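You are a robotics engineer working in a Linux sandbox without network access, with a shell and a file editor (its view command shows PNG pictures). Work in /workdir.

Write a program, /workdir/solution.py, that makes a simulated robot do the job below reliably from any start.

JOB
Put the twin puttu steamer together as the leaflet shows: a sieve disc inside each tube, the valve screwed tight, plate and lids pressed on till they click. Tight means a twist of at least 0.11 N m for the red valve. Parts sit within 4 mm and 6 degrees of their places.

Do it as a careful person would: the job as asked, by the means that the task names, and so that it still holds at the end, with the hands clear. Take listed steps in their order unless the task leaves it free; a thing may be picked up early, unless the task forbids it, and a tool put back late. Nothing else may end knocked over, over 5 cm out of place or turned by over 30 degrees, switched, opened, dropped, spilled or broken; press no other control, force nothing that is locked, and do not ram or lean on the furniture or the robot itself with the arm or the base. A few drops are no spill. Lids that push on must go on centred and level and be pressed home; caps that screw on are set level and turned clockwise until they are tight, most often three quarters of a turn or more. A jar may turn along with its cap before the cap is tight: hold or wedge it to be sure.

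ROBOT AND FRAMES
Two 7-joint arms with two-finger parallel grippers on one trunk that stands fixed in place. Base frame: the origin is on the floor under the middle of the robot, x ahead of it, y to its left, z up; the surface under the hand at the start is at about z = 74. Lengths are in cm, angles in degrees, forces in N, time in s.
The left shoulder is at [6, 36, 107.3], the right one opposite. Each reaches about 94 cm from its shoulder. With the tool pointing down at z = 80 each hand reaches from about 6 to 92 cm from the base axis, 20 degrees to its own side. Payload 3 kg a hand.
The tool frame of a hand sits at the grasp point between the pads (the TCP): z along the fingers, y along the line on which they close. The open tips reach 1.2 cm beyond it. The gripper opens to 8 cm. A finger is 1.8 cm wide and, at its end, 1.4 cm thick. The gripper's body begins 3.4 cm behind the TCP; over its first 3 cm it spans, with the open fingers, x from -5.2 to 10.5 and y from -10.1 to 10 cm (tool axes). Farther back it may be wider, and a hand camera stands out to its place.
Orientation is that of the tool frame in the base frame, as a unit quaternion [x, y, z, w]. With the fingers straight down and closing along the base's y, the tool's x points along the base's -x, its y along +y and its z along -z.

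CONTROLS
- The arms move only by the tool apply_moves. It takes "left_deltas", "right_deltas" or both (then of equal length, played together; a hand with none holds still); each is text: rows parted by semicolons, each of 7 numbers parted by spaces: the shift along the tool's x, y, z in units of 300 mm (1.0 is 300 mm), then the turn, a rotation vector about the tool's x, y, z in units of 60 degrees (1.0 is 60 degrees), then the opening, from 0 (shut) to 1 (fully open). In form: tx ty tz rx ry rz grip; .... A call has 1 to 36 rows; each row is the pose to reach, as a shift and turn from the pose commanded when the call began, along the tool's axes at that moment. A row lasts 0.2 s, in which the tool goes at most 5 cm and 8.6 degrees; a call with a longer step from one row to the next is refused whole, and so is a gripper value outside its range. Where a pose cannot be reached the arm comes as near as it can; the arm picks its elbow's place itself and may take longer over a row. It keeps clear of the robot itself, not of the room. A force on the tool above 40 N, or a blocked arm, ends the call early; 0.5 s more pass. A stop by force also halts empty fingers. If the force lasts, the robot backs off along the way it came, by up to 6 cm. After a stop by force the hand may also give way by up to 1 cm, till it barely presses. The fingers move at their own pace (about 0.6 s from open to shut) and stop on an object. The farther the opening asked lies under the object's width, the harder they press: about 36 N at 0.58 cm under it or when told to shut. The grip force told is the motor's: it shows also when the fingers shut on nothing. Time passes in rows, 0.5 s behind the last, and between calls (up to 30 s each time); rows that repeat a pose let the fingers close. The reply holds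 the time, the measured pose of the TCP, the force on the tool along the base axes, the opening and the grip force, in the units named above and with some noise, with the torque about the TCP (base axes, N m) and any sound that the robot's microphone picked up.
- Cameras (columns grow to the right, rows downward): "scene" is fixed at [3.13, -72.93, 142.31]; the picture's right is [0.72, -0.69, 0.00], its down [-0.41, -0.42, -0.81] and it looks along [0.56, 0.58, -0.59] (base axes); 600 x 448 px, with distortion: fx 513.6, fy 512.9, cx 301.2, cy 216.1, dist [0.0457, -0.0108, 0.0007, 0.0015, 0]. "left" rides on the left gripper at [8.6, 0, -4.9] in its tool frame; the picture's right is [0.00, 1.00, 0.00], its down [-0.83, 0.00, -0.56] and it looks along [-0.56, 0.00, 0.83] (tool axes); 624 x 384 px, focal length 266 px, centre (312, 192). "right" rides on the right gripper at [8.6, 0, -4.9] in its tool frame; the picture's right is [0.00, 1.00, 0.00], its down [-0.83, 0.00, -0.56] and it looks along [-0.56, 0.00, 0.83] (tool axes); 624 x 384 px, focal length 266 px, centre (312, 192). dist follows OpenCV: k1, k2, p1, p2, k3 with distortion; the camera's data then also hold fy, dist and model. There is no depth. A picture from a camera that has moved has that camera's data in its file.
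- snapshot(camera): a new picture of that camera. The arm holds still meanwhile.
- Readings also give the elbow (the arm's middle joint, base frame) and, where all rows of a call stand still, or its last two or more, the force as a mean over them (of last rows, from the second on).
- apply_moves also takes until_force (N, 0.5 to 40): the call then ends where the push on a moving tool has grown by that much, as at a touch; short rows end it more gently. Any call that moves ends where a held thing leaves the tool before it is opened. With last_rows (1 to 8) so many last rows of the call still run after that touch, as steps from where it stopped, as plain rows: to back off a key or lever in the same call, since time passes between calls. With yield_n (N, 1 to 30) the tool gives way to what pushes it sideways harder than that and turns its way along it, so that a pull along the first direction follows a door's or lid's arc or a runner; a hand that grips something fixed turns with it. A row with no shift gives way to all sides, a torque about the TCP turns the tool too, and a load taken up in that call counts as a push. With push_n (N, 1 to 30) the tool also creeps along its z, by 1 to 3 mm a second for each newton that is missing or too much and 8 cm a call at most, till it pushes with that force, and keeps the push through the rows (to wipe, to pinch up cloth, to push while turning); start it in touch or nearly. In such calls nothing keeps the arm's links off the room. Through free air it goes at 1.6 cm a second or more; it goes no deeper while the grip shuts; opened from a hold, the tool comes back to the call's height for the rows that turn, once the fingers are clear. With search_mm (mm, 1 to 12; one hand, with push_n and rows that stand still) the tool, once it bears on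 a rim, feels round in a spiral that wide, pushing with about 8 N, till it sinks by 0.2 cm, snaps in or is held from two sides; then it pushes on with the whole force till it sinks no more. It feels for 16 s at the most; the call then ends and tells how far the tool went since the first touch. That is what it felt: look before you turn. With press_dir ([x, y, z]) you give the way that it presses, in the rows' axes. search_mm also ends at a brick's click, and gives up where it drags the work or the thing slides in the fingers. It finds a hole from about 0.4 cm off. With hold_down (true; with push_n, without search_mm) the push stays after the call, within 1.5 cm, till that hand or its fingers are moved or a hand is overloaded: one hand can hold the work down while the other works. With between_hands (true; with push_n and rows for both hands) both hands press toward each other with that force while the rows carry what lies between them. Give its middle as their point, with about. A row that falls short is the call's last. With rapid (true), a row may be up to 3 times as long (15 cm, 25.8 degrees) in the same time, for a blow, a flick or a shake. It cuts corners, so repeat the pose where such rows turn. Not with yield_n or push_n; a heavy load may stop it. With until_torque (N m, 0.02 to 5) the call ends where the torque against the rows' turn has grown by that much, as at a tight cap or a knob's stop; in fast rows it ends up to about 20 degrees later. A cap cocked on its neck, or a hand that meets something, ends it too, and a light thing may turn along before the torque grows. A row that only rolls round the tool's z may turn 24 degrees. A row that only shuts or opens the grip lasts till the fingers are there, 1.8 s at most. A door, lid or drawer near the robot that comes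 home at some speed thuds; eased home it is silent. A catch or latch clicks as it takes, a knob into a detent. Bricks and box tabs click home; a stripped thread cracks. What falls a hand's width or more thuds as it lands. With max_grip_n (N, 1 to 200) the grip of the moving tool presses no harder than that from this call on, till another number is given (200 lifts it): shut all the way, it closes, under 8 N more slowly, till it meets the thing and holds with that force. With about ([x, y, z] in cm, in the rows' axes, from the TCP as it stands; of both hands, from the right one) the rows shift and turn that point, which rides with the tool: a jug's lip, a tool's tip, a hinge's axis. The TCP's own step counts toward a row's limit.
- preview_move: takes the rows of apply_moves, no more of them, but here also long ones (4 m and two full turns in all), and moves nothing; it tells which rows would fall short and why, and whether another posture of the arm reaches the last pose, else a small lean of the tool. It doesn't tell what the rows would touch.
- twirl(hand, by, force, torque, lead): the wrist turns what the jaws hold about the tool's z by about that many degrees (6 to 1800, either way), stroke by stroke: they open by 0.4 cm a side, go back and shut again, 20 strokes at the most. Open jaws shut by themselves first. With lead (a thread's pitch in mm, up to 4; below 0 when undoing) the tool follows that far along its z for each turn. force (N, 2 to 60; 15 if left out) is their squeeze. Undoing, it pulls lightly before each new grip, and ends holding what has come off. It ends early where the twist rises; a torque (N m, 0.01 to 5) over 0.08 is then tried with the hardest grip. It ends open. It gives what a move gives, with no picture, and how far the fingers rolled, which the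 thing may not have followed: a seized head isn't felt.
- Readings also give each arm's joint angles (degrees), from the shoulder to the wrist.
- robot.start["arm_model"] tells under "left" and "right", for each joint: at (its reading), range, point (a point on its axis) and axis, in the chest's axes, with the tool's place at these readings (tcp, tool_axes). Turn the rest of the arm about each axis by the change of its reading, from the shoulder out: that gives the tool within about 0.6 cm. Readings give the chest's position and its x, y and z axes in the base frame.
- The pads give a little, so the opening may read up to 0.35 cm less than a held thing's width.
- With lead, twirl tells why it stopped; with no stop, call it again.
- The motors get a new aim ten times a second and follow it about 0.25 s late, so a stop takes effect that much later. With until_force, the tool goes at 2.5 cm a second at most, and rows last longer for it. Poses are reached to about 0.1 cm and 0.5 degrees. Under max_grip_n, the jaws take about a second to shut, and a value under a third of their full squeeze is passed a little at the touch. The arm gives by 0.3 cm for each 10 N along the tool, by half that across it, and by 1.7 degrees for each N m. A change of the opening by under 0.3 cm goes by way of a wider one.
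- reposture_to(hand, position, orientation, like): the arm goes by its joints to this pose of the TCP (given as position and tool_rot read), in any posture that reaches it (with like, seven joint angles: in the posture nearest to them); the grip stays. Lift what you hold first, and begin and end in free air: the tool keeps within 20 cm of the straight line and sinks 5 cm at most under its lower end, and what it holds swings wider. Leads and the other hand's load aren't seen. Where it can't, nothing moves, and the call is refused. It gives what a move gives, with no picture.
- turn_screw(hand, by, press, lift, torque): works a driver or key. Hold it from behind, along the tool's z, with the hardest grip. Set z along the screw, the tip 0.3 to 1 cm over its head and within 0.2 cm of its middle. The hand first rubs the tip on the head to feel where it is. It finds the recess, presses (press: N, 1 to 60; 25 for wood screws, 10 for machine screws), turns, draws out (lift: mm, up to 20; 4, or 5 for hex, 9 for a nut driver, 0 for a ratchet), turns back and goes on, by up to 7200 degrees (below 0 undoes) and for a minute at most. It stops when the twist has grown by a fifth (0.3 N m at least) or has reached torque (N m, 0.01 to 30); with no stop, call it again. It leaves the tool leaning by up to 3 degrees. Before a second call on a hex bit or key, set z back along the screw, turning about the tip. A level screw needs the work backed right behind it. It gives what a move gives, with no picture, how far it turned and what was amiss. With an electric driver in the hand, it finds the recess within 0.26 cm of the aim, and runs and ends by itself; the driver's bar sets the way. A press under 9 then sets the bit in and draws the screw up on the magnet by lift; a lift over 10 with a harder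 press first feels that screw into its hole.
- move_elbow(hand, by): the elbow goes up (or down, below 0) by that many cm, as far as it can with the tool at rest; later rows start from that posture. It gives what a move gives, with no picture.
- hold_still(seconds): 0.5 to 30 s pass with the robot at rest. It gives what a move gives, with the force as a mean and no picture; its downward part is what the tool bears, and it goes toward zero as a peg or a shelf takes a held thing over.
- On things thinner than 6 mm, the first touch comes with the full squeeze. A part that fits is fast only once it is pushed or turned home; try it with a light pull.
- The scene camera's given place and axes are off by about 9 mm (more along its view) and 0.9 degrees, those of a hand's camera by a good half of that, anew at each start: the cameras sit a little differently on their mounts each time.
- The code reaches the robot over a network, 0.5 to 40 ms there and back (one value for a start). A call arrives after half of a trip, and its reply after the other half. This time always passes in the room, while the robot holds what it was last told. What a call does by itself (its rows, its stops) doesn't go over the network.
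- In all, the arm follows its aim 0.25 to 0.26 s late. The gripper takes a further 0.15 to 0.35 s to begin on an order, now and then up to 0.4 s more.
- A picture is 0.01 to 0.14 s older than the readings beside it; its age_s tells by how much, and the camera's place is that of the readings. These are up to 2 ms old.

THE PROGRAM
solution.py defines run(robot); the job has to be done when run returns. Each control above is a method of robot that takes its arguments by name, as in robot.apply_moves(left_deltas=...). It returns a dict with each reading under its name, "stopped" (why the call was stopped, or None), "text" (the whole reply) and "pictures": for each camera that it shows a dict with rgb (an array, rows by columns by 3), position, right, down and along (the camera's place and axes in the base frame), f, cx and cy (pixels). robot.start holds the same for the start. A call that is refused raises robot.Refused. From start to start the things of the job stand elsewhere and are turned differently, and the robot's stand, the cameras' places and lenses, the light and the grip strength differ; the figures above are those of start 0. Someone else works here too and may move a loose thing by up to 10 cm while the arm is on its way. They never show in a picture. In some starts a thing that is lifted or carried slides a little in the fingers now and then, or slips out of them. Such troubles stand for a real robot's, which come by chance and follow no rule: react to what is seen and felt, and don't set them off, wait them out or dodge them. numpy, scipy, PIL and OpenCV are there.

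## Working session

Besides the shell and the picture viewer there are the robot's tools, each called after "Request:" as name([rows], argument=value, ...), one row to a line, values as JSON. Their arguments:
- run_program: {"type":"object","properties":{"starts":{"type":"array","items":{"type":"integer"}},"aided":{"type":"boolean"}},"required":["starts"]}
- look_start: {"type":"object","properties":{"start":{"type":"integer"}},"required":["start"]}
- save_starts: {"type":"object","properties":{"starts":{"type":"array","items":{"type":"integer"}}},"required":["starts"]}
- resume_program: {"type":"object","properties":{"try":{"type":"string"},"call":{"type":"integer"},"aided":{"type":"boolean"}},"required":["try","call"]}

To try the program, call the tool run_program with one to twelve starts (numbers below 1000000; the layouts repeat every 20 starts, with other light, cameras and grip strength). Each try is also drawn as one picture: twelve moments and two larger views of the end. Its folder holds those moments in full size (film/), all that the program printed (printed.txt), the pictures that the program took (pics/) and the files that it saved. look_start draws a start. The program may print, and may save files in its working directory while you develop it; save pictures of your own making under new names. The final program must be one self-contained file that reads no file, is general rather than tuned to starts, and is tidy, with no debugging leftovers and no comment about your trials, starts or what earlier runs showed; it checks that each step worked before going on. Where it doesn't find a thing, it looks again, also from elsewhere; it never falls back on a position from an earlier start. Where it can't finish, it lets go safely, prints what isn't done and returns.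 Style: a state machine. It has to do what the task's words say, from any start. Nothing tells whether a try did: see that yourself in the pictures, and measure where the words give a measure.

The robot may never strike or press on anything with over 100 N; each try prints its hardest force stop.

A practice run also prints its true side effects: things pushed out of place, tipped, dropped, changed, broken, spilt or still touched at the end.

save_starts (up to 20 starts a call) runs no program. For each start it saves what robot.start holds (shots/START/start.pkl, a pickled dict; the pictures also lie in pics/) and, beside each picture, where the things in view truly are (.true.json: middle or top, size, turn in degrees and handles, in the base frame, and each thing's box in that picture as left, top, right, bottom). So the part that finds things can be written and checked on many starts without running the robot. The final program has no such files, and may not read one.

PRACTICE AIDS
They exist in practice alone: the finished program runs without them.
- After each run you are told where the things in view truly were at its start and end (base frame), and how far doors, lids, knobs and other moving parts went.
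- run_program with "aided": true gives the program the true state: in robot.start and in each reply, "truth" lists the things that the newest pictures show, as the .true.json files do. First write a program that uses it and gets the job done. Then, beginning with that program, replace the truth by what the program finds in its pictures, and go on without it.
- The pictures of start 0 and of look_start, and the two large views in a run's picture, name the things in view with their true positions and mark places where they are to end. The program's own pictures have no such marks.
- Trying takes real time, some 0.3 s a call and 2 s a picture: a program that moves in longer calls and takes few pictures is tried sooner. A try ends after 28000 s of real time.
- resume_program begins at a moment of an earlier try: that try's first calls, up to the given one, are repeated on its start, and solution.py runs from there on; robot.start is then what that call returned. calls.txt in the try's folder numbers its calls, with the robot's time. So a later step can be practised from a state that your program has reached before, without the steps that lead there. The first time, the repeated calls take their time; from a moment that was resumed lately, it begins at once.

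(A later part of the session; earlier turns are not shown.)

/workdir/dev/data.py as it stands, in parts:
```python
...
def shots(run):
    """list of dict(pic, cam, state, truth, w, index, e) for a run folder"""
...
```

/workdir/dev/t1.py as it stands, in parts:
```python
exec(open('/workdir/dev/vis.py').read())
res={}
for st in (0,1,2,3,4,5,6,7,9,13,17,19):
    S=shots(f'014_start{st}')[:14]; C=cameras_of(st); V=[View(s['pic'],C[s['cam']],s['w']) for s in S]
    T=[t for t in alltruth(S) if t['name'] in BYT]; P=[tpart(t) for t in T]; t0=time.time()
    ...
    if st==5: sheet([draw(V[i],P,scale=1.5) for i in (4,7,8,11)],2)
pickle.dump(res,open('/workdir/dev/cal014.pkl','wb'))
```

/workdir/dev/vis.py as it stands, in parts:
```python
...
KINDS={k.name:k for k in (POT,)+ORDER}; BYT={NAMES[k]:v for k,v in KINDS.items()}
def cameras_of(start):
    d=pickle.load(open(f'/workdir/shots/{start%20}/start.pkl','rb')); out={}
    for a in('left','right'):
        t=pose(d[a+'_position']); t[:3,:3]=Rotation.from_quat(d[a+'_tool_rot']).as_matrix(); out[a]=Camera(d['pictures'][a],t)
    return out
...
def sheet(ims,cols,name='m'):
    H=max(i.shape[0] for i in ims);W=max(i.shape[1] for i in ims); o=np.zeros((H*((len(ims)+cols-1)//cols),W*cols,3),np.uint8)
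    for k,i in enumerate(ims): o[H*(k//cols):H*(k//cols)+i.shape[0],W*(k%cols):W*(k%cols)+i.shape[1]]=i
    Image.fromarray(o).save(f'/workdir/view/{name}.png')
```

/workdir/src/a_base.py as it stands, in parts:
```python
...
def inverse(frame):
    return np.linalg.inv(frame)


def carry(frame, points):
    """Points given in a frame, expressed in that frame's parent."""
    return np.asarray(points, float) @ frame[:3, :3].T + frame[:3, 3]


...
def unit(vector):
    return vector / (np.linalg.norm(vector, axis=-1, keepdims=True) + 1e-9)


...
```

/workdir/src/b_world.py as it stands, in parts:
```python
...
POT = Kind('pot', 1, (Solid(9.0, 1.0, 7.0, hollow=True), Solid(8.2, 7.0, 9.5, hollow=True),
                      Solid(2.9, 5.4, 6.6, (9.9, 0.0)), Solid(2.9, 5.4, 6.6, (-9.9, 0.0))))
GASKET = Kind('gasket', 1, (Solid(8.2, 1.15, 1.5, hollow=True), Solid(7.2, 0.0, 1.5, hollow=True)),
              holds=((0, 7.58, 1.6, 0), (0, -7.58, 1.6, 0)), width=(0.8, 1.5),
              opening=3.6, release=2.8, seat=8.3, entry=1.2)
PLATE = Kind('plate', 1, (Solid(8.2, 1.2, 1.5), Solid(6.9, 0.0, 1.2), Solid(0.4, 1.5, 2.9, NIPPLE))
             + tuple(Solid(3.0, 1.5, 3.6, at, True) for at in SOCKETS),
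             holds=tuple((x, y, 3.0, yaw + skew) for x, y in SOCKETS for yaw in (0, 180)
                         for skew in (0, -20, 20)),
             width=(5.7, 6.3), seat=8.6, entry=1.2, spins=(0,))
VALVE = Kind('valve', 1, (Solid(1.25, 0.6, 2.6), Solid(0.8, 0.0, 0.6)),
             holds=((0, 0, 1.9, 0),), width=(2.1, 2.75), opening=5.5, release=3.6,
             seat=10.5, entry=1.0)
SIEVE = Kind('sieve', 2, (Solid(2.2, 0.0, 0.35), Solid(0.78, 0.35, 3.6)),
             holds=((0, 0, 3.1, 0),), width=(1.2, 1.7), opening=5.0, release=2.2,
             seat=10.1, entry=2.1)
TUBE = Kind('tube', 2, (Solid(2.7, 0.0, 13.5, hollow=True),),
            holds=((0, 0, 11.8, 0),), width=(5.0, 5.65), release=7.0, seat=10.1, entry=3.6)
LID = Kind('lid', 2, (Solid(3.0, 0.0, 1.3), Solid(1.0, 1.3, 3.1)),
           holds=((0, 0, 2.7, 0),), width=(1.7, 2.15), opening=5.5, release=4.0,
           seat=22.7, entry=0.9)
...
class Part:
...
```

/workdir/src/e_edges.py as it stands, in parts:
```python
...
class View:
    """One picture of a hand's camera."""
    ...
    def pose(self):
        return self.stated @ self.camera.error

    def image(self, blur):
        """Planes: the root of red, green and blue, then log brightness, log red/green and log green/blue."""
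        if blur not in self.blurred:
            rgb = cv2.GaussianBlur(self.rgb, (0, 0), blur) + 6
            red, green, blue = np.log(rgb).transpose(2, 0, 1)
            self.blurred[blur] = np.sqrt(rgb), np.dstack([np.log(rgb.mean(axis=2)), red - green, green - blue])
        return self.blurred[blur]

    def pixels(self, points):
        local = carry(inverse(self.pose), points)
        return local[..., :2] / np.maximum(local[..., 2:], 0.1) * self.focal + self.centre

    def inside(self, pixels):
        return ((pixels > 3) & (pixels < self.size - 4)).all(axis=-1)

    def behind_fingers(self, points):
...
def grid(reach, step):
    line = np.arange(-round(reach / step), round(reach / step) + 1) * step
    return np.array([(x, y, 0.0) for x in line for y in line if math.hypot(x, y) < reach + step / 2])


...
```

```bash
cd /workdir && cat src/c_motion.py src/d_plan.py
```

```text
# ------------------------------------------------------------------ the robot

FULL_OPENING = 8.0
TIP = 1.2


def box_points(low, high, spacing):
    """Points on the faces of a box."""
    axes = [np.linspace(a, b, 1 + math.ceil((b - a) / spacing)) for a, b in zip(low, high)]
    grid = np.array(list(itertools.product(*axes)))
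    return grid[(np.isclose(grid, low) | np.isclose(grid, high)).any(axis=1)]


HAND = np.vstack([box_points((-2.2, -10.2, -11.5), (2.2, 10.2, -3.4), 2.0),     # body
                  box_points((-5.2, -1.8, -9.2), (-2.2, 1.8, -5.2), 2.0),       # box on its back
                  box_points((6.8, -1.9, -9.6), (11.2, 1.9, -4.9), 2.0),        # camera
                  box_points((2.2, -0.6, -11.0), (6.8, 0.6, -8.0), 2.5),        # camera's stalk
                  box_points((-4.2, -4.2, -30.0), (4.2, 4.2, -11.5), 4.2)])     # wrist
LINK_RADIUS = 6.5


def finger_boxes(opening):
    """Lowest and highest corners of the boxes that make up both fingers, in the tool's frame."""
    boxes = []
    for inner, outer, back, front in ((0.0, 1.4, -0.9, TIP), (0.5, 2.0, -2.0, -0.9), (1.0, 2.6, -3.4, -2.0)):
        near, far = opening / 2 + inner, opening / 2 + outer
        boxes += [((-0.9, near, back), (0.9, far, front)), ((-0.9, -far, back), (0.9, -near, front))]
    return boxes


def finger_points(opening):
    return np.array([corner for box in finger_boxes(opening) for corner in itertools.product(*zip(*box))])


class Mishap(Exception):
    """Something did not go as planned."""


class Dropped(Mishap):
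    """The held part has left the fingers."""


class Link:
    """The calls to the robot, with its latest readings and the sounds heard."""

    def __init__(self, robot):
        self.robot = robot
        self.readings = dict(robot.start)
        self.sounds = []

    def call(self, name, **arguments):
        try:
            reply = getattr(self.robot, name)(**arguments)
        except self.robot.Refused as refusal:
            raise Mishap(f'{name} was refused: {refusal}') from refusal
        self.readings.update(reply)
        if reply.get('heard'):
            self.sounds.append(str(reply['heard']))
        return reply


Posture = namedtuple('Posture', 'strain twist links bend roll swivel')


class Arm:
    UPPER_ARM, FOREARM, HUB, OFFSET, CRANK = 32.66, 39.28, 20.7, 8.8, math.radians(12.1)
    ROW_SHIFT, ROW_TURN, ROWS = 30.0, 60.0, 36

    def __init__(self, link, name):
        self.link, self.name = link, name
        self.side = 1 if name == 'left' else -1
        model = link.readings['arm_model'][name]
        self.shoulder = np.array(link.readings['chest position']) + model['point'][0]
        self.twist_range = sorted(self.side * limit for limit in model['range'][6])
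        self.rest = list(self.joints)
        self.opening = FULL_OPENING
        self.load = None     # the held part
        self.hold = None     # its pose in the tool's frame

    def reading(self, what):
        return self.link.readings[f'{self.name}_{what}']

    @property
    def pose(self):
        frame = pose(self.reading('position'))
        frame[:3, :3] = Rotation.from_quat(self.reading('tool_rot')).as_matrix()
        return frame

    @property
    def joints(self):
        return self.reading('joint angles')

    @property
    def width(self):
        return self.reading('gripper_width')

    def bearing(self, frame):
        x, y = frame[:2, 3] - self.shoulder[:2]
        return math.degrees(math.atan2(y, x))

    def heading(self, frame):
        """Yaw, lean and roll of a tool pose, with the yaw in the turn that the wrist allows."""
        yaw, lean, roll = angles(frame @ DOWN)
        return np.array([wrap(yaw, self.bearing(frame) + np.mean(self.twist_range)), lean, roll])

    def posture(self, frame):
        """The easiest way for the arm to stand at a tool pose: the elbow up, the wrist off its limits."""
        low, high = self.twist_range
        twist = np.tile(np.arange(low + 12, high - 12, 1.0), 2)
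        back = -frame[:3, 2]
        across = np.outer(np.cos(np.radians(twist)), frame[:3, 0]) + np.outer(np.sin(np.radians(twist)), frame[:3, 1])
        wrist = frame[:3, 3] + self.HUB * back + self.OFFSET * across
        reach = np.linalg.norm(self.shoulder - wrist, axis=1)
        inward = (self.shoulder - wrist) / reach[:, None]
        corner = np.arccos(np.clip((self.FOREARM ** 2 + reach ** 2 - self.UPPER_ARM ** 2)
                                   / (2 * self.FOREARM * reach), -1, 1))
        along, sideways = inward @ back, (inward * across).sum(axis=1)
        ratio = np.cos(corner + self.CRANK) / np.hypot(along, sideways)
        bend = np.arctan2(sideways, along) + np.repeat([1, -1], len(twist) // 2) * np.arccos(np.clip(ratio, -1, 1))
        forearm = np.outer(np.cos(bend), back) + np.sin(bend)[:, None] * across
        bulge = unit(forearm - (forearm * inward).sum(axis=1)[:, None] * inward)
        swivel = np.degrees(np.arccos(np.clip(bulge[:, 2] / np.sqrt(1 - inward[:, 2] ** 2), -1, 1)))
        roll = np.degrees(np.arccos(np.clip((np.cross(bulge, inward) * np.cross(back, across)).sum(axis=1), -1, 1)))
        bend = wrap(np.degrees(bend), 73)
        strain = (swivel / 12 + (roll / 70) ** 2 + np.abs(twist) / 120
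                  + np.maximum(0, 40 - np.minimum(twist - low, high - twist)) / 15
                  + np.maximum(0, reach - 66) / 2 + np.maximum(0, 28 - reach) / 2)
        strain[(np.abs(ratio) > 1) | (reach > 70.8) | (reach < 23.5) | (bend < -22) | (bend > 168)
               | (roll > 140) | (swivel > 50)] = math.inf
        best = np.argmin(strain if strain.min() < math.inf else reach)
        elbow = wrist[best] + self.FOREARM * (math.cos(corner[best]) * inward[best] + math.sin(corner[best]) * bulge[best])
        return Posture(strain[best], twist[best], np.linspace(wrist[best], elbow, 6), bend[best], roll[best], swivel[best])

    def rows(self, start, frames):
        rows = []
        for frame in frames:
            step = inverse(start) @ frame
            row = [*step[:3, 3] / self.ROW_SHIFT, *turn_vector(step) / self.ROW_TURN, self.opening / FULL_OPENING]
            rows.append(' '.join(f'{value:.5f}' for value in row))
        return {f'{self.name}_deltas': '; '.join(rows)}

    def play(self, frames, rest=1, **options):
        """Go through poses, one to a row.  Returns why the robot stopped early, or None."""
        start, frames = self.pose, list(frames) + [frames[-1]] * rest
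        while frames:
            count = 1
            while count < min(len(frames), self.ROWS) and gap(start, frames[count])[1] < 172:
                count += 1
            stopped = self.link.call('apply_moves', **self.rows(start, frames[:count]), **options)['stopped']
            if self.load and self.width < self.load.kind.width[0] - 0.5:
                raise Dropped(f'the {self.load.kind.name} left the fingers')
            if stopped:
                return stopped
            start, frames = frames[count - 1], frames[count:]
        return None

    def line(self, start, goal, speed, turn=8.0):
        """Poses from one to another that gather and lose speed gently."""
        first, last = self.heading(start), self.heading(goal)
        need = max(np.linalg.norm(goal[:3, 3] - start[:3, 3]) / speed, np.linalg.norm(last - first) / turn)
        count = math.ceil(need) + 2 if need > 0.4 else 1
        steps = np.array([min(k + 1, count - k, 3) for k in range(count)])
        return [pose(start[:3, 3] + share * (goal[:3, 3] - start[:3, 3]), *(first + share * (last - first))) @ DOWN
                for share in steps.cumsum() / steps.sum()]

    def glide(self, goal, speed=2.0, **options):
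        return self.play(self.line(self.pose, goal, speed), **options)

    def settle(self, goal):
        """Work off what is left of a move."""
        for _ in range(2):
            distance, angle = gap(self.pose, goal)
            if distance < 0.06 and angle < 0.25 or self.glide(goal, 1.0):
                break

    def feel(self, depth, force, step):
        """Go straight down until something pushes back.  Returns whether it did."""
        start, count = self.pose, max(1, math.ceil(depth / step))
        return bool(self.play([raised(start, -depth * (k + 1) / count) for k in range(count)], until_force=force))

    def grip(self, opening, **options):
        self.opening = opening
        self.play([self.pose], rest=2, **options)

    def reaches(self, frames):
        """Ask the robot whether it can go through these poses from where it is."""
        start, path = self.pose, []
        for origin, goal in zip([start] + list(frames), frames):
            path += self.line(origin, goal, 60.0, 150.0)
        return 'every row is in reach' in self.link.call('preview_move', **self.rows(start, path))['text']

    def room(self, frame, obstacles, opening=None):
        """Least distance of the hand and forearm, and of the fingers, from the things about."""
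        hand = carry(frame, HAND)
        fingers = carry(frame, finger_points(self.opening if opening is None else opening))
        links = self.posture(frame).links
        return (min(obstacles.distance(hand).min(), hand[:, 2].min() - TABLE,
                    obstacles.distance(links).min() - LINK_RADIUS, links[:, 2].min() - TABLE - LINK_RADIUS),
                obstacles.distance(fingers).min())

    def load_points(self):
        """Points on the held part, in the tool's frame."""
        turn = np.radians(np.arange(0, 360, 30))
        return carry(self.hold, [(solid.at[0] + solid.radius * math.cos(a), solid.at[1] + solid.radius * math.sin(a), z)
                                 for solid in self.load.kind.solids for z in (solid.low, solid.high) for a in turn])

    def route(self, goal, obstacles):
        """Up, across and down again: the lowest such way that clears everything."""
        start = self.pose
        load = self.load_points() if self.load else None

        def clear(frame):
            if load is not None and min(obstacles.distance(carry(frame, load)).min(),
                                        carry(frame, load)[:, 2].min() - TABLE) < 2.0:
                return False
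            return min(self.room(frame, obstacles)) > 2.5

        lowest = max(start[2, 3], goal[2, 3])
        for height in np.arange(lowest, max(lowest, TABLE + 42) + 0.1, 1.5):
            over_start, over_goal = (raised(frame, height - frame[2, 3]) for frame in (start, goal))
            if all(clear(frame) for frame in self.line(over_start, over_goal, 3.0, 12.0)):
                break
        return [start, over_start, over_goal, goal]

    def travel(self, goal, obstacles):
        corners = self.route(goal, obstacles)
        speed = 3.5 if self.load else 4.6
        path = [frame for start, end in zip(corners, corners[1:]) if max(gap(start, end)) > 0.01
                for frame in self.line(start, end, speed)]
        stopped = self.play(path or [goal])
        distance, angle = gap(self.pose, goal)
        if stopped or distance > 2.0 or angle > 5.0:
            raise Mishap(f'the {self.name} hand did not arrive ({stopped or "out of reach"})')


# ------------------------------------------------------------------ planning

LEANS = (0, 12, -12, 24, -24, 36, -36)
LOOK_HEIGHT = 9.0

Transfer = namedtuple('Transfer', 'cost arm part grasp pick_spin slot place_spin spot')
Tightening = namedtuple('Tightening', 'cost turner holder wedge')


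def strain(arm, frame, above):
    """What a tool pose costs the arm, if it must also get this far above it; infinite beyond its limits."""
    return max(arm.posture(raised(frame, height)).strain for height in (0.0, above))


def pose_cost(arm, frame, opening, obstacles, own, above):
    """Strain plus the risk of touching; own holds what the fingers, but not the hand, may come near."""
    cost = strain(arm, frame, above)
    if cost == math.inf:
        return cost
    hand, fingers = arm.room(frame, obstacles, opening)
    if hand < 1.0 or fingers < 0.4 or own.distance(carry(frame, HAND)).min() < 0.4:
        return math.inf
    return cost + max(0, 3.5 - hand) + max(0, 1.5 - fingers)


def grasps(kind):
    """Tool poses in the part's frame, each with what it costs."""
    for (x, y, z, yaw), lean in itertools.product(kind.holds, LEANS):
        angle = math.radians(lean)
        corner = TIP * (math.cos(angle) - 1) + 0.9 * abs(math.sin(angle))
        grasp = pose((x, y, z + corner), yaw, lean) @ DOWN
        hides_seat = x * grasp[0, 0] < 0
        yield grasp, abs(lean) / 8 + abs(wrap(2 * yaw)) / 80 + 1.5 * hides_seat


def best_spin(arm, frame, grasp, spins, opening, obstacles, own, above):
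    """The cheapest turn about the part's axis for this grasp: (cost, spin)."""
    return min((pose_cost(arm, frame @ pose(yaw=spin) @ grasp, opening, obstacles, own, above), spin)
               for spin in spins)


def beneath(world, kind, slot):
    """The fitted parts that the fingers come near by design when this part is seated."""
    shared = [part for part in world.steamer() if part.kind in (POT, GASKET, PLATE)]
    return shared + [part for part in world.steamer() if part.slot == slot and part.kind in (SIEVE, TUBE)
                     and kind is not VALVE]


def plan_transfer(world, arms, part, targets, without=()):
    """The cheapest way to take a part to one of the targets, each (slot, spot on the table, extra cost)."""
    kind, best = part.kind, None
    around_pick = world.obstacles([part, *without])
    own_pick = Obstacles(part.columns())
    places = []
    for slot, spot, extra in targets:
        frame = world.seat(kind, slot) if spot is None else spot
        near = beneath(world, kind, slot) if spot is None else []
        own = Obstacles([column for thing in near + [Part(kind, frame)] for column in thing.columns()])
        places.append((slot, spot, extra, frame, world.obstacles([part, *near, *without]), own))
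    for arm, (grasp, cost) in itertools.product(arms, grasps(kind)):
        if best and cost >= best.cost:
            continue
        pick, pick_spin = best_spin(arm, part.pose, grasp, kind.spins, kind.opening, around_pick, own_pick, 14.0)
        for slot, spot, extra, frame, around, own in places if pick < math.inf else ():
            spins = kind.spins if spot is None else TUBE.spins
            place, place_spin = best_spin(arm, frame, grasp, spins, kind.release, around, own, 8.0)
            total = cost + pick + place + extra
            if total < (best.cost if best else math.inf):
                best = Transfer(total, arm, part, grasp, pick_spin, slot, place_spin, spot)
    return best


def wedges():
    """Tool poses in the pot's frame with the shut fingers beside a handle, where they stop it turning clockwise."""
    tips = np.array(list(itertools.product((-0.9, 0.9), (-1.4, 1.4), (-0.9, TIP))))
    for yaw, skew, lean in itertools.product((0, 180), range(-40, 41, 10), (-16, -22, -28, -35, -43, -52)):
        frame = pose((-HANDLE.middle, 0, HANDLE.height), skew, lean) @ DOWN
        frame[1, 3] = HANDLE.half_width + 0.25 - carry(frame, tips)[:, 1].min()
        yield pose(yaw=yaw) @ frame, abs(skew) / 40


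def plan_tightening(world, arms, valve, without=()):
    """Which hand turns the valve, and where the other one wedges a handle of the pot."""
    best = None
    around = world.obstacles([*world.steamer(), *without])
    steamer = Obstacles([column for part in world.steamer() for column in part.columns()]
                        + Part(PLATE, valve @ pose((-NIPPLE[0], -NIPPLE[1], PLATE.seat - VALVE.seat))).columns())
    for turner, holder in itertools.permutations(arms):
        turning = pose(carry(valve, VALVE.holds[0][:3]), turner.bearing(valve)) @ DOWN
        sweep = np.vstack([carry(turning @ pose(yaw=yaw), HAND) for yaw in range(0, 360, 20)])
        effort = strain(turner, turning, 10.0)
        if effort == math.inf or around.distance(sweep).min() < 1.0:
            continue
        turner_links = turner.posture(turning).links

        def off_sweep(points):
            side = np.hypot(*(points[:, :2] - valve[:2, 3]).T) - np.hypot(*HAND[:, :2].T).max()
            return np.maximum(side, sweep[:, 2].min() - points[:, 2]).min()
        for wedge, cost in wedges():
            frame = world.pot.pose @ wedge
            hand, links = carry(frame, HAND), holder.posture(frame).links
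            room = min(off_sweep(hand), off_sweep(links) - LINK_RADIUS,
                       nearest(links, turner_links) - 2 * LINK_RADIUS, nearest(turner_links, hand) - LINK_RADIUS)
            if room > 1.5:
                cost += effort + pose_cost(holder, frame, 0.0, around, steamer, 12.0) + max(0, 5 - room)
                if cost < (best.cost if best else math.inf):
                    best = Tightening(cost, turner, holder, wedge)
    return best


def nearest(points, others):
    return np.linalg.norm(points[:, None] - others[None], axis=2).min()


def free_spots(world, part):
    """Places on the table with room for a part, the roomiest and nearest first."""
    grid = np.array([(x, y, TABLE) for x in np.arange(40, 73, 4.0) for y in np.arange(-44, 45, 4.0)])
    room = world.obstacles([part]).distance(grid) - part.kind.radius
    merit = np.minimum(room, 12) - 0.08 * np.linalg.norm(grid - part.pose[:3, 3], axis=1)
    spots = []
    for index in np.argsort(-merit):
        if room[index] > 3 and all(np.linalg.norm(grid[index] - spot[:3, 3]) > 9 for spot in spots):
            spots.append(pose(grid[index]))
    return spots
```

```bash
cd /workdir && cat src/f_job.py src/e_truth.py src/z_dev.py; nproc
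```

```text
# ------------------------------------------------------------------ the job

TIGHT = 0.2
PITCH = 0.1


class Job:
    """The state machine: each state does one step, checks it and returns the next state."""

    def __init__(self, robot):
        self.link = Link(robot)
        self.arms = [Arm(self.link, name) for name in ('left', 'right')]
        self.world = World()
        self.eyes = Eyes(self.link, self.world)
        self.plan = None
        self.tight = False
        self.tries = Counter()

    def run(self):
        state = self.survey
        for _ in range(150):
            try:
                state = state()
            except Mishap as mishap:
                print(f'{state.__name__}: {mishap}')
                self.tries['mishap'] += 1
                state = self.recover if self.tries['mishap'] < 6 else None
            if not state:
                break

    # -------------------------------------------------------------- helpers

    def other(self, arm):
        return self.arms[1 - self.arms.index(arm)]

    def go(self, arm, goal):
        arm.travel(goal, self.world.obstacles([arm.load]))

    def park(self, arm):
        spot = pose((42, 46 * arm.side, TABLE + 32)) @ DOWN
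        if max(gap(arm.pose, spot)) > 3:
            self.go(arm, spot)
        if max(abs(arm.joints[2]), abs(arm.joints[4])) > 45 and not arm.load:
            self.link.call('reposture_to', hand=arm.name, position=spot[:3, 3].tolist(),
                           orientation=Rotation.from_matrix(spot[:3, :3]).as_quat().tolist(), like=arm.rest)

    def next_step(self):
        """The kind of part that the leaflet asks for next and its open slots."""
        world = self.world
        for kind in ORDER:
            if kind is PLATE:
                slots = [] if world.plate() else [0, 1]
            else:
                slots = [slot for slot in range(kind.count) if not world.fitted(kind, slot)]
            if slots:
                return kind, slots
        return None, []

    def target(self):
        plan = self.plan
        frame = self.world.seat(plan.part.kind, plan.slot) if plan.spot is None else plan.spot
        return frame @ pose(yaw=plan.place_spin)

    def hand_over_target(self, height):
        return raised(self.target(), height) @ inverse(self.plan.arm.hold)

    def make_room(self, planner, wanted=()):
        """Plan to set a loose part down elsewhere, one that is in the way or is wanted itself, so that the planner finds a way."""
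        world = self.world
        blockers = [part for part in world.loose() if part not in wanted]
        if planner(blockers):
            for part in sorted(blockers, key=lambda part: part.kind.height):
                if planner([other for other in blockers if other is not part]):
                    blockers.remove(part)
        else:
            blockers = []
        for part in blockers + list(wanted):
            home = part.pose
            for spot in free_spots(world, part)[:8]:
                part.pose = spot
                helps = planner([other for other in blockers if other is not part])
                part.pose = home
                self.plan = helps and plan_transfer(world, self.arms, part, [(None, spot, 0)])
                if self.plan:
                    return self.approach
        raise Mishap('found no way to do the next step')

    # -------------------------------------------------------------- states

    def survey(self):
        views = []
        for x, y in ((44, 40), (66, 38), (54, 18)):
            for arm in self.arms:
                frame = pose(lean=20) @ DOWN
                frame[:3, 3] = np.array([x, y * arm.side, TABLE + 46]) - frame[:3, :3] @ CAMERA_MOUNT
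                self.go(arm, frame)
                views.append(self.eyes.look(arm))
        self.eyes.survey(views)
        return self.choose

    def choose(self):
        world = self.world
        kind, slots = self.next_step()
        valve = world.fitted(VALVE)
        if valve and not self.tight:
            def planner(without):
                return plan_tightening(world, self.arms, valve.pose, without)
            self.plan = planner([])
            return self.wedge_pot if self.plan else self.make_room(planner)
        if not kind:
            return self.inspect
        if not world.loose(kind):
            raise Mishap(f'no {kind.name} is to be seen')
        targets = [(slot, None, self.later_cost(slot) if kind is PLATE else 0) for slot in slots]

        def planner(without):
            plans = [plan_transfer(world, self.arms, part, targets, without) for part in world.loose(kind)]
            return min(filter(None, plans), key=lambda plan: plan.cost, default=None)
        self.plan = planner([])
        return self.approach if self.plan else self.make_room(planner, world.loose(kind))

    def later_cost(self, slot):
        """How hard the valve will be to tighten with the plate this way round."""
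        valve = self.world.seat(PLATE, slot) @ pose((*NIPPLE, VALVE.seat - PLATE.seat))
        for without, extra in ((self.world.loose(PLATE), 0.0), (self.world.loose(), 8.0)):
            plan = plan_tightening(self.world, self.arms, valve, without)
            if plan:
                return plan.cost + extra
        return 40.0

    def pick_pose(self):
        return self.plan.part.pose @ pose(yaw=self.plan.pick_spin) @ self.plan.grasp

    def approach(self):
        arm, part = self.plan.arm, self.plan.part
        self.park(self.other(arm))
        arm.opening = part.kind.opening
        self.go(arm, raised(self.pick_pose(), LOOK_HEIGHT))
        before = part.pose
        if not self.eyes.find(self.eyes.look(arm), part):
            raise Mishap(f'the {part.kind.name} is not where it was')
        return self.choose if apart(before, part.pose) > 1.5 else self.grasp

    def grasp(self):
        arm, part = self.plan.arm, self.plan.part
        kind, before = part.kind, part.pose
        arm.glide(raised(self.pick_pose(), 3.5))
        arm.settle(raised(self.pick_pose(), 3.5))
        blocked = arm.feel(3.5, 5.0, 0.5)
        if blocked or not self.eyes.find(self.eyes.look(arm), part) or apart(before, part.pose) > 0.8:
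            raise Mishap(f'the {kind.name} is not between the fingers')
        arm.settle(self.pick_pose())
        arm.grip(0)
        if not kind.width[0] < arm.width < kind.width[1]:
            raise Mishap(f'the fingers shut to {arm.width} cm on the {kind.name}')
        arm.load, arm.hold = part, inverse(arm.pose) @ part.pose @ pose(yaw=self.plan.pick_spin)
        self.eyes.note_hold(self.eyes.look(arm), arm)
        return self.bring

    def bring(self):
        arm, kind = self.plan.arm, self.plan.part.kind
        arm.glide(raised(arm.pose, 5), 1.2)
        self.eyes.check_hold(self.eyes.look(arm), arm)
        if self.plan.spot is not None:
            return self.set_down
        self.go(arm, self.hand_over_target(kind.entry + 6))
        view = self.eyes.look(arm)
        self.eyes.check_hold(view, arm)
        self.eyes.track_steamer(view, arm)
        return self.seat

    def set_down(self):
        arm, part = self.plan.arm, self.plan.part
        self.go(arm, self.hand_over_target(2.5))
        arm.settle(self.hand_over_target(1.0))
        arm.feel(1.6, 3.0, 0.15)
        part.pose = arm.pose @ arm.hold
        arm.load = None
        arm.grip(part.kind.opening)
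        arm.glide(raised(arm.pose, LOOK_HEIGHT))
        return self.choose

    def seat(self):
        arm, kind = self.plan.arm, self.plan.part.kind
        hover = kind.entry + 0.8
        arm.glide(self.hand_over_target(hover))
        view = self.eyes.look(arm)
        self.eyes.check_hold(view, arm)
        self.eyes.track_steamer(view, arm)
        arm.settle(self.hand_over_target(hover))
        self.link.sounds.clear()
        if kind is GASKET:
            touched = arm.feel(arm.pose[2, 3] - (self.world.pot.pose[2, 3] + POT.height + TIP + 0.15), 3.0, 0.1)
        else:
            touched = arm.feel(hover + 0.5, 2.5 if kind is VALVE else 3.5, 0.1)
        short = (arm.pose @ arm.hold)[2, 3] - self.target()[2, 3]
        print('seat', kind.name, 'touched', touched, 'short %.2f' % short, self.link.sounds)
        if kind in (PLATE, LID) and not self.link.sounds:
            for force in (22.0,) if kind is PLATE else (6.0, 8.0):
                arm.feel(1.2, force, 0.05)
                print('  press', force, self.link.sounds, 'short %.2f' % ((arm.pose @ arm.hold)[2, 3] - self.target()[2, 3]))
                if self.link.sounds:
                    break
        return self.release

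    def release(self):
        arm, part = self.plan.arm, self.plan.part
        part.pose, part.slot = self.world.seat(part.kind, self.plan.slot), self.plan.slot
        arm.load = None
        arm.grip(part.kind.release)
        arm.glide(raised(arm.pose, LOOK_HEIGHT), 1.5)
        self.eyes.check_seat(self.eyes.look(arm), part)
        return self.choose

    def wedge_pot(self):
        holder, pot = self.plan.holder, self.world.pot
        self.park(self.plan.turner)
        holder.opening = 0.0
        self.go(holder, raised(pot.pose @ self.plan.wedge, LOOK_HEIGHT))
        self.eyes.track_steamer(self.eyes.look(holder), holder)
        holder.glide(raised(pot.pose @ self.plan.wedge, 3))
        holder.settle(raised(pot.pose @ self.plan.wedge, 3))
        if holder.feel(3, 4.0, 0.4):
            raise Mishap('the fingers met something on their way down beside the handle')
        holder.settle(pot.pose @ self.plan.wedge)
        return self.tighten

    def screw(self, arm, by, step, torque):
        """Turn the held valve clockwise, following its thread.  Returns whether the twist rose by this torque."""
        here = arm.pose
        turns = [here @ pose((0, 0, angle * PITCH / 360), angle) for angle in np.arange(step, by + 0.1, step)]
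        return 'torque' in (arm.play(turns, until_torque=torque) or '')

    def tighten(self):
        arm, holder, valve = self.plan.turner, self.plan.holder, self.world.fitted(VALVE)

        def start():
            return pose(carry(valve.pose, VALVE.holds[0][:3]), arm.bearing(valve.pose) + arm.twist_range[1] - 25) @ DOWN
        arm.opening = VALVE.release
        self.go(arm, raised(start(), 6))
        self.eyes.track_steamer(self.eyes.look(arm), arm)
        arm.glide(raised(start(), 2.5))
        arm.settle(raised(start(), 2.5))
        if arm.feel(2.5, 3.0, 0.3):
            raise Mishap('the fingers met something on their way round the valve')
        self.eyes.track_steamer(self.eyes.look(arm), arm)
        for stroke in range(7):
            arm.settle(start())
            arm.grip(0)
            first = arm.heading(arm.pose)[0]
            if self.screw(arm, 240, 10, 0.1):
                turned = first - arm.heading(arm.pose)[0]
                print('  rose at %.0f' % turned, arm.reading('torque'), arm.width)
                self.tight = self.screw(arm, min(70, 280 - turned), 2, TIGHT)
            turned = first - arm.heading(arm.pose)[0]
            print('  stroke', stroke, 'turned %.0f z %.2f w %.2f' % (turned, arm.pose[2, 3], arm.width), self.tight, arm.reading('torque'), holder.reading('contact_force'))
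            valve.pose = raised(valve.pose, -turned * PITCH / 360)
            arm.grip(VALVE.release)
            if self.tight:
                break
            arm.play(arm.line(arm.pose, arm.pose @ pose(yaw=-turned), 1.0, 22.0))
        arm.glide(raised(arm.pose, LOOK_HEIGHT))
        self.eyes.track_steamer(self.eyes.look(arm), arm)
        self.park(arm)
        holder.glide(raised(holder.pose, LOOK_HEIGHT))
        self.park(holder)
        if not self.tight:
            print('NOT TIGHT'); raise SystemExit
        return self.choose

    def recover(self):
        for arm in self.arms:
            arm.load = None
            arm.grip(min(arm.width + 2.0, FULL_OPENING), max_grip_n=200)
            if arm.pose[2, 3] < TABLE + 26:
                arm.glide(raised(arm.pose, 8))
            self.eyes.look(arm)
        return self.survey

    def inspect(self):
        for arm in self.arms:
            self.park(self.other(arm))
            centre = self.world.pot.pose[:3, 3] + 14 * UP
            frame = pose(yaw=arm.bearing(self.world.pot.pose)) @ DOWN
            frame[:3, 3] = centre - frame[:3, :3] @ (CAMERA_MOUNT + 28 * CAMERA_ALONG)
            self.go(arm, frame)
            self.eyes.look(arm)
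        return self.finish

    def finish(self):
        for arm in self.arms:
            self.park(arm)
        return None


def run(robot):
    Job(robot).run()
CAMERA_MOUNT = np.array([8.6, 0.0, -4.9]); CAMERA_ALONG = np.array([-0.5619, 0, 0.8272])
NAMES = {'pot': 'puttu pot', 'gasket': 'orange gasket', 'sieve': 'sieve disc', 'tube': 'puttu tube', 'plate': 'socket plate', 'valve': 'red valve', 'lid': 'tube lid'}
def true_pose(t, kind):
    return pose((t['centre'][0], t['centre'][1], t['foot_top_z'][0]), t['yaw'] if kind in (POT, PLATE) else 0)
class Eyes:
    def __init__(s, link, world): s.link, s.world = link, world
    def look(s, arm): return s.link.call('snapshot', camera=arm.name)['truth']
    def of(s, T, kind): return [t for t in T if t['name'] == NAMES[kind.name]]
    def near(s, T, kind, frame):
        c = carry(frame, (0, 0, kind.height / 2))
        return min(s.of(T, kind), key=lambda t: np.linalg.norm(np.array(t['centre']) - c), default=None)
    def survey(s, views):
        w = s.world; T = []
        for v in views[::-1]:
            T += [t for t in v if not any(u['name'] == t['name'] and np.linalg.norm(np.subtract(u['centre'], t['centre'])) < 2 for u in T)]
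        if not w.pot: w.pot = Part(POT, true_pose(s.of(T, POT)[0], POT))
        else: s.track_steamer(T, None)
        lf = [t for t in T if t['name'] == 'leaflet'][0]
        w.leaflet = Leaflet(pose((*lf['centre'][:2], TABLE), lf['yaw'] + 90) @ pose((-9.65, 0, 0)))
        w.parts = [p for p in w.parts if p.slot is not None]
        for kind in ORDER:
            for t in s.of(T, kind):
                if apart(true_pose(t, kind), w.pot.pose) > 9:
                    if t['tilt'] > 10: print('TIPPED', t); raise SystemExit
                    w.parts.append(Part(kind, true_pose(t, kind)))
    def find(s, T, part):
        t = s.near(T, part.kind, part.pose)
        if t is None or apart(true_pose(t, part.kind), part.pose) > 12: return False
        if apart(true_pose(t, part.kind), part.pose) > 1: print('MOVED', part.kind.name, apart(true_pose(t, part.kind), part.pose))
        part.pose = true_pose(t, part.kind); return True
    def note_hold(s, T, arm): s.check_hold(T, arm, True)
    def check_hold(s, T, arm, quiet=False):
        kind = arm.load.kind; now = arm.pose @ arm.hold; t = s.near(T, kind, now)
        if t is None: return
        d = np.array(t['centre']) - carry(now, (0, 0, kind.height / 2))
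        if np.linalg.norm(d) > .15 or t['tilt'] > 1: print('SLID', kind.name, np.round(arm.pose[:3, :3].T @ d, 2), 'tilt', t['tilt'])
        if quiet or np.linalg.norm(d) > .12: now = shifted(now, d)
        if kind is PLATE: now = pose(now[:3, 3], wrap(t['yaw'] - angles(now)[0])) @ pose() @ shifted(now, -now[:3, 3])
        arm.hold = inverse(arm.pose) @ now
    def track_steamer(s, T, arm):
        w = s.world; ref = w.plate() or w.pot; t = s.near(T, ref.kind, ref.pose)
        if t is None: return
        new = true_pose(t, ref.kind); new[2, 3] = ref.pose[2, 3]
        if apart(new, ref.pose) > .4: print('POT MOVED', apart(new, ref.pose))
        w.move_steamer(new @ inverse(ref.pose))
    def check_seat(s, T, part):
        t = s.near(T, part.kind, part.pose)
        if t: print('  seated', part.kind.name, np.round(true_pose(t, part.kind)[:3, 3] - part.pose[:3, 3], 2), 'tilt', t['tilt'])
        s.track_steamer(T, None)




# ---- development wrapper
import pickle as _pickle, sys as _sys, time as _time, traceback as _tb, builtins as _b
_run = run; WALL = 1500
def run(robot):
    LOG = []; out = open('out.txt', 'w'); t0 = _time.time(); jobs = []
    def pr(*a, **k):
        _b.print('[%d %.0fs]' % (len(LOG), max([e['r'].get('time', 0) for e in LOG[-4:]] + [0])), *a, file=out, flush=True)
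    globals()['print'] = pr
    class Proxy:
        start = robot.start; Refused = robot.Refused
        def __getattr__(s, name):
            def f(**kw):
                fr = _sys._getframe(1); chain = []; job = None
                while fr:
                    if isinstance(fr.f_locals.get('self'), Job): job = fr.f_locals['self']; chain.append(fr.f_code.co_name)
                    fr = fr.f_back
                if _time.time() - t0 > WALL or len(LOG) > 900: pr('WATCHDOG'); raise SystemExit
                r = getattr(robot, name)(**kw)
                e = dict(name=name, kw=kw, state=chain[-2] if len(chain) > 1 else '', wall=_time.time() - t0,
                         r={k: v for k, v in r.items() if k not in ('pictures',) and (k != 'text' or name == 'preview_move' or r.get('stopped'))})
                if name == 'snapshot':
                    e['cam'] = {k: v for k, v in r['pictures'][kw['camera']].items() if k != 'rgb'}
                    if job:
                        w = job.world
                        e['world'] = [(p.kind.name, p.pose.copy(), p.slot) for p in [w.pot] + w.parts if p]
                        e['leaflet'] = w.leaflet and w.leaflet.pose
                        e['arms'] = {a.name: (a.load and a.load.kind.name, None if a.hold is None else a.hold.copy()) for a in job.arms}
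                        pl = job.plan
                        e['plan'] = pl and hasattr(pl, 'part') and (pl.part.kind.name, pl.slot, pl.part.pose.copy())
                        e['mounts'] = {k: v.copy() for k, v in getattr(job.eyes, 'mounts', {}).items()}
                LOG.append(e)
                if r.get('heard'): pr('heard', r['heard'])
                if r.get('stopped') and not any(k.startswith('until') for k in kw): pr('stopped', r['stopped'][:150])
                if len(LOG) % 25 == 0: _pickle.dump(LOG, open('log.pkl', 'wb'))
                return r
            return f
    try: _run(Proxy())
    except SystemExit: pass
    except Exception: pr(_tb.format_exc())
    pr('END wall %.0f' % (_time.time() - t0))
    _pickle.dump(LOG, open('log.pkl', 'wb'))
2
```

View /workdir/start0/pics/000_scene.png

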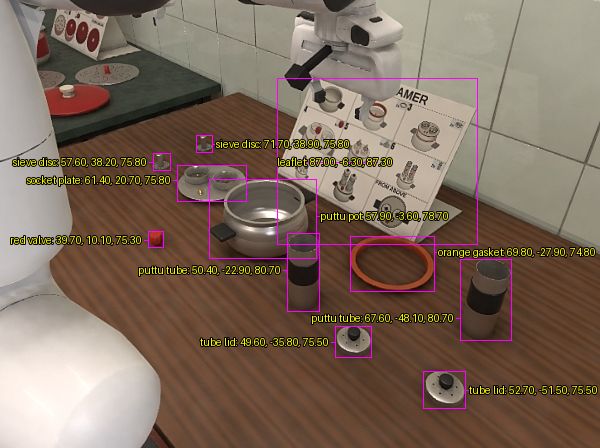

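```bash
cd /workdir && cat > dev/t2.py <<'E'
exec(open('/workdir/dev/vis.py').read())
cal=pickle.load(open('dev/cal014.pkl','rb'))
def load014(st):
    S=shots(f'014_start{st}')[:14]; C=cameras_of(st)
    for k in C: C[k].error=cal[st][0][k]
    return [View(s['pic'],C[s['cam']],s['w']) for s in S],[Part(KINDS[n],p.copy()) for n,p in cal[st][1]],C
if __name__=='__main__':
    ims=[]
    for kind,size in ((POT,30),(PLATE,20),(GASKET,20),(VALVE,5),(SIEVE,7),(TUBE,18),(LID,8)):
        c=[]
        for st in cal:
            V,P,C=load014(st)
            for v in V:
                for p in P:
                    if p.kind is kind:
                        m=carry(p.pose,(0,0,kind.height/2)); d=v.pose[:3,3]-m; D=np.linalg.norm(d); z=carry(inverse(v.pose),m)[2]
                        px=size*v.focal/max(z,1); u=v.pixels(m)
                        if z>5 and (u>px/2.5).all() and (u<v.size-px/2.5).all() and not v.behind_fingers(m[None])[0]: c.append((-px*np.sqrt(1-(d[2]/D)**2),px,u,v,st,np.degrees(np.arcsin(d[2]/D))))
        c.sort(key=lambda x:x[0]); seen=set(); n=0
        for _,px,u,v,st,el in c:
            if st in seen: continue
            seen.add(st); s=330/px
            im=cv2.warpAffine(v.rgb.astype(np.uint8),np.array([[s,0,165-s*u[0]],[0,s,165-s*u[1]]]),(330,330),flags=cv2.INTER_CUBIC); cv2.putText(im,f'{st} el{el:.0f} {px/size:.0f}px/cm',(3,14),0,.5,(255,255,0),1); ims.append(im); n+=1
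            if n==2: break
    sheet(ims,5)
E
python3 dev/t2.py
```

```text
(no output)
```

View /workdir/view/m.png

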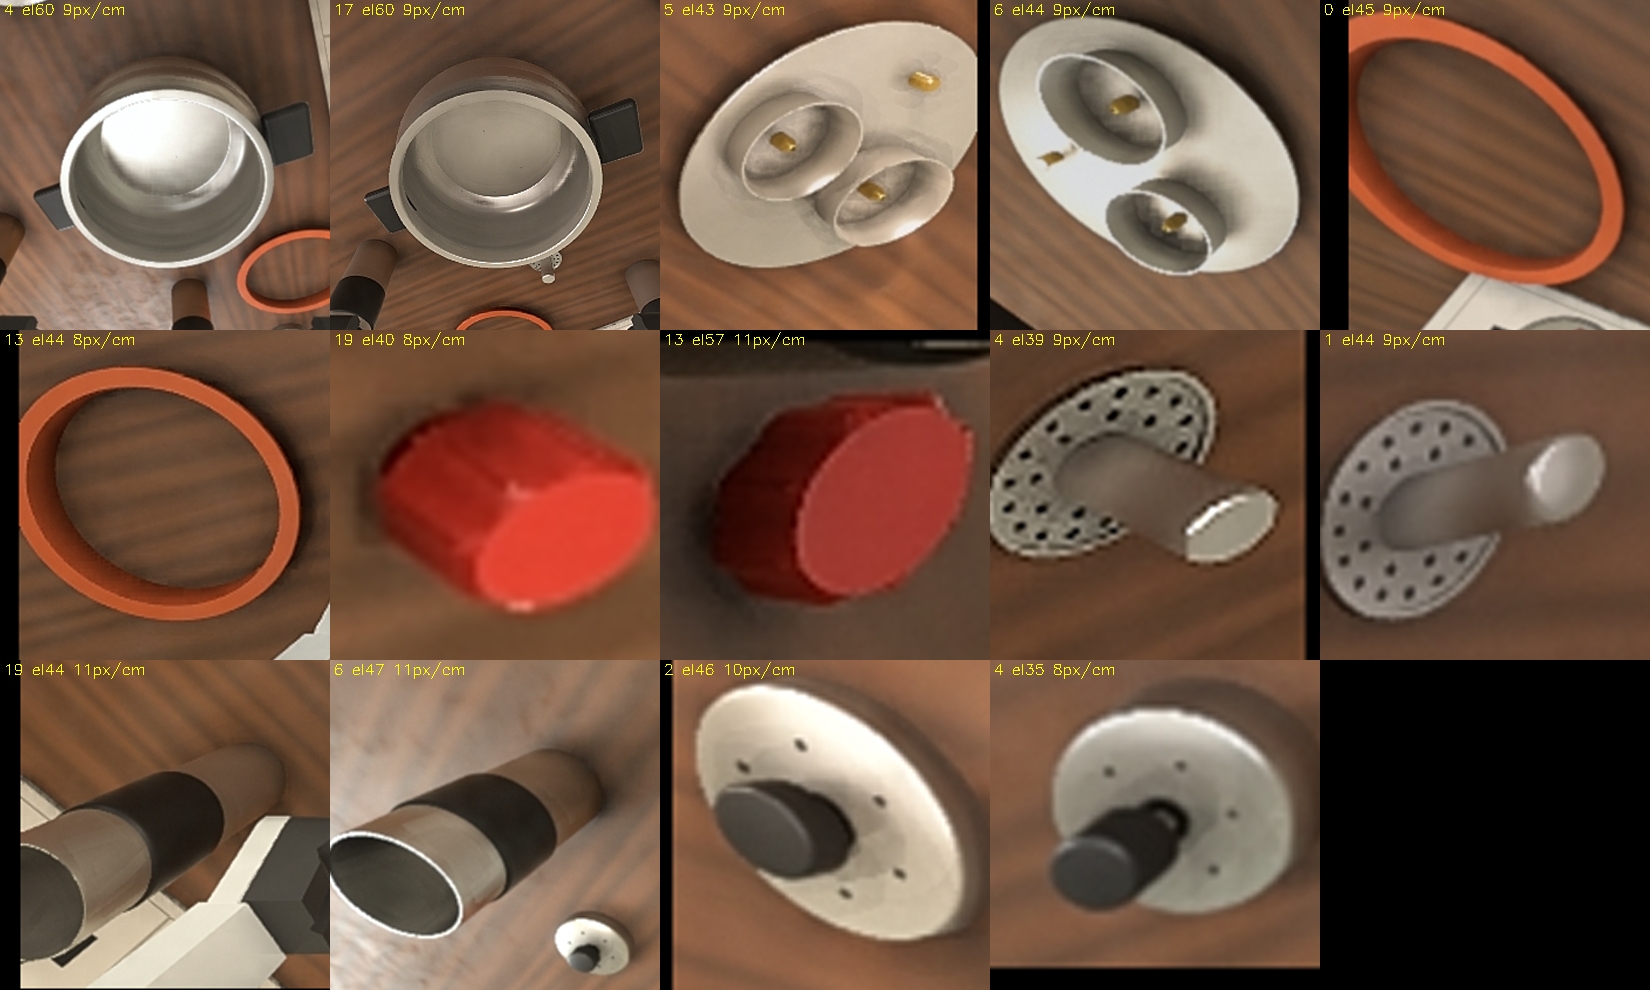

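```bash
cd /workdir && cat > dev/t3.py <<'E'
__name__='x'; exec(open('/workdir/dev/t2.py').read())
import matplotlib; matplotlib.use('Agg'); import matplotlib.pyplot as plt
specs=[('pot',POT,(0,0),(6.5,9.6),(5,10.2)),('gasket',GASKET,(0,0),(6.2,8.8),(-.4,2.2)),('plate',PLATE,(0,0),(6.2,8.8),(-.4,2.2)),('socket',PLATE,(3.85,0),(2,3.6),(1,4.2)),
 ('valve',VALVE,(0,0),(.5,1.7),(-.2,3)),('sieve',SIEVE,(0,0),(.3,2.6),(-.3,4)),('tube',TUBE,(0,0),(2.2,3.3),(5.5,14)),('lid',LID,(0,0),(.3,3.4),(-.3,3.6))]
acc={}
for st in cal:
    V,P,C=load014(st)
    for name,kind,at,rr,zz in specs:
        R=np.arange(*rr,.04); Z=np.arange(*zz,.05)
        for v in V:
            roots,_=v.image(.6); gx=cv2.Sobel(roots,cv2.CV_32F,1,0,ksize=1); gy=cv2.Sobel(roots,cv2.CV_32F,0,1,ksize=1)
            for p in P:
                if p.kind is not kind: continue
                m=carry(p.pose,(*at,np.mean(zz))); 
                if not v.inside(v.pixels(m)) or np.linalg.norm(m-v.pose[:3,3])>42: continue
                eye=carry(inverse(p.pose),v.pose[:3,3]); a0=np.arctan2(eye[1]-at[1],eye[0]-at[0])
                for h,(lo,hi) in enumerate(((-70,70),(110,250))):
                    t=a0+np.radians(np.linspace(lo,hi,15))
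                    def uv(t): return v.pixels(carry(p.pose,np.stack(np.broadcast_arrays(at[0]+R[None,:,None]*np.cos(t),at[1]+R[None,:,None]*np.sin(t),Z[:,None,None]),-1)))
                    u=uv(t); n=unit((uv(t+.01)-u)[...,::-1]*(1,-1)); uu=u.reshape(len(Z),-1,2).astype(np.float32)
                    g=cv2.remap(gx,uu,None,1).reshape(*u.shape[:3],3)*n[...,:1]+cv2.remap(gy,uu,None,1).reshape(*u.shape[:3],3)*n[...,1:]
                    s=np.linalg.norm(g,axis=-1); acc[name,h]=acc.get((name,h),0)+(s/(s+3)).mean(-1)
fig,ax=plt.subplots(2,8,figsize=(20,11))
for i,(name,kind,at,rr,zz) in enumerate(specs):
    for h in(0,1):
        ax[h,i].imshow(acc[name,h],origin='lower',extent=(rr[0]-.02,rr[1]-.02,zz[0]-.025,zz[1]-.025),aspect='auto',cmap='turbo'); ax[h,i].set_title(name+(' near',' far')[h]); ax[h,i].grid(alpha=.3)
    A=acc[name,0]+acc[name,1]; from scipy.ndimage import maximum_filter as mf
    for lab,B in(('near',acc[name,0]),('far',acc[name,1]),('both',A)):
        pk=np.argwhere((B==mf(B,7))&(B>.4*B.max())); print(name,lab,[(round(rr[0]+.04*j,2),round(zz[0]+.05*k,2),round(float(B[k,j]/B.max()),2)) for k,j in pk.tolist()])
plt.tight_layout(); plt.savefig('view/m.png',dpi=85)
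E
python3 dev/t3.py
```

```text
Traceback (most recent call last):
  File "/workdir/dev/t3.py", line 2, in <module>
    import matplotlib; matplotlib.use('Agg'); import matplotlib.pyplot as plt
    ^^^^^^^^^^^^^^^^^
ModuleNotFoundError: No module named 'matplotlib'
```

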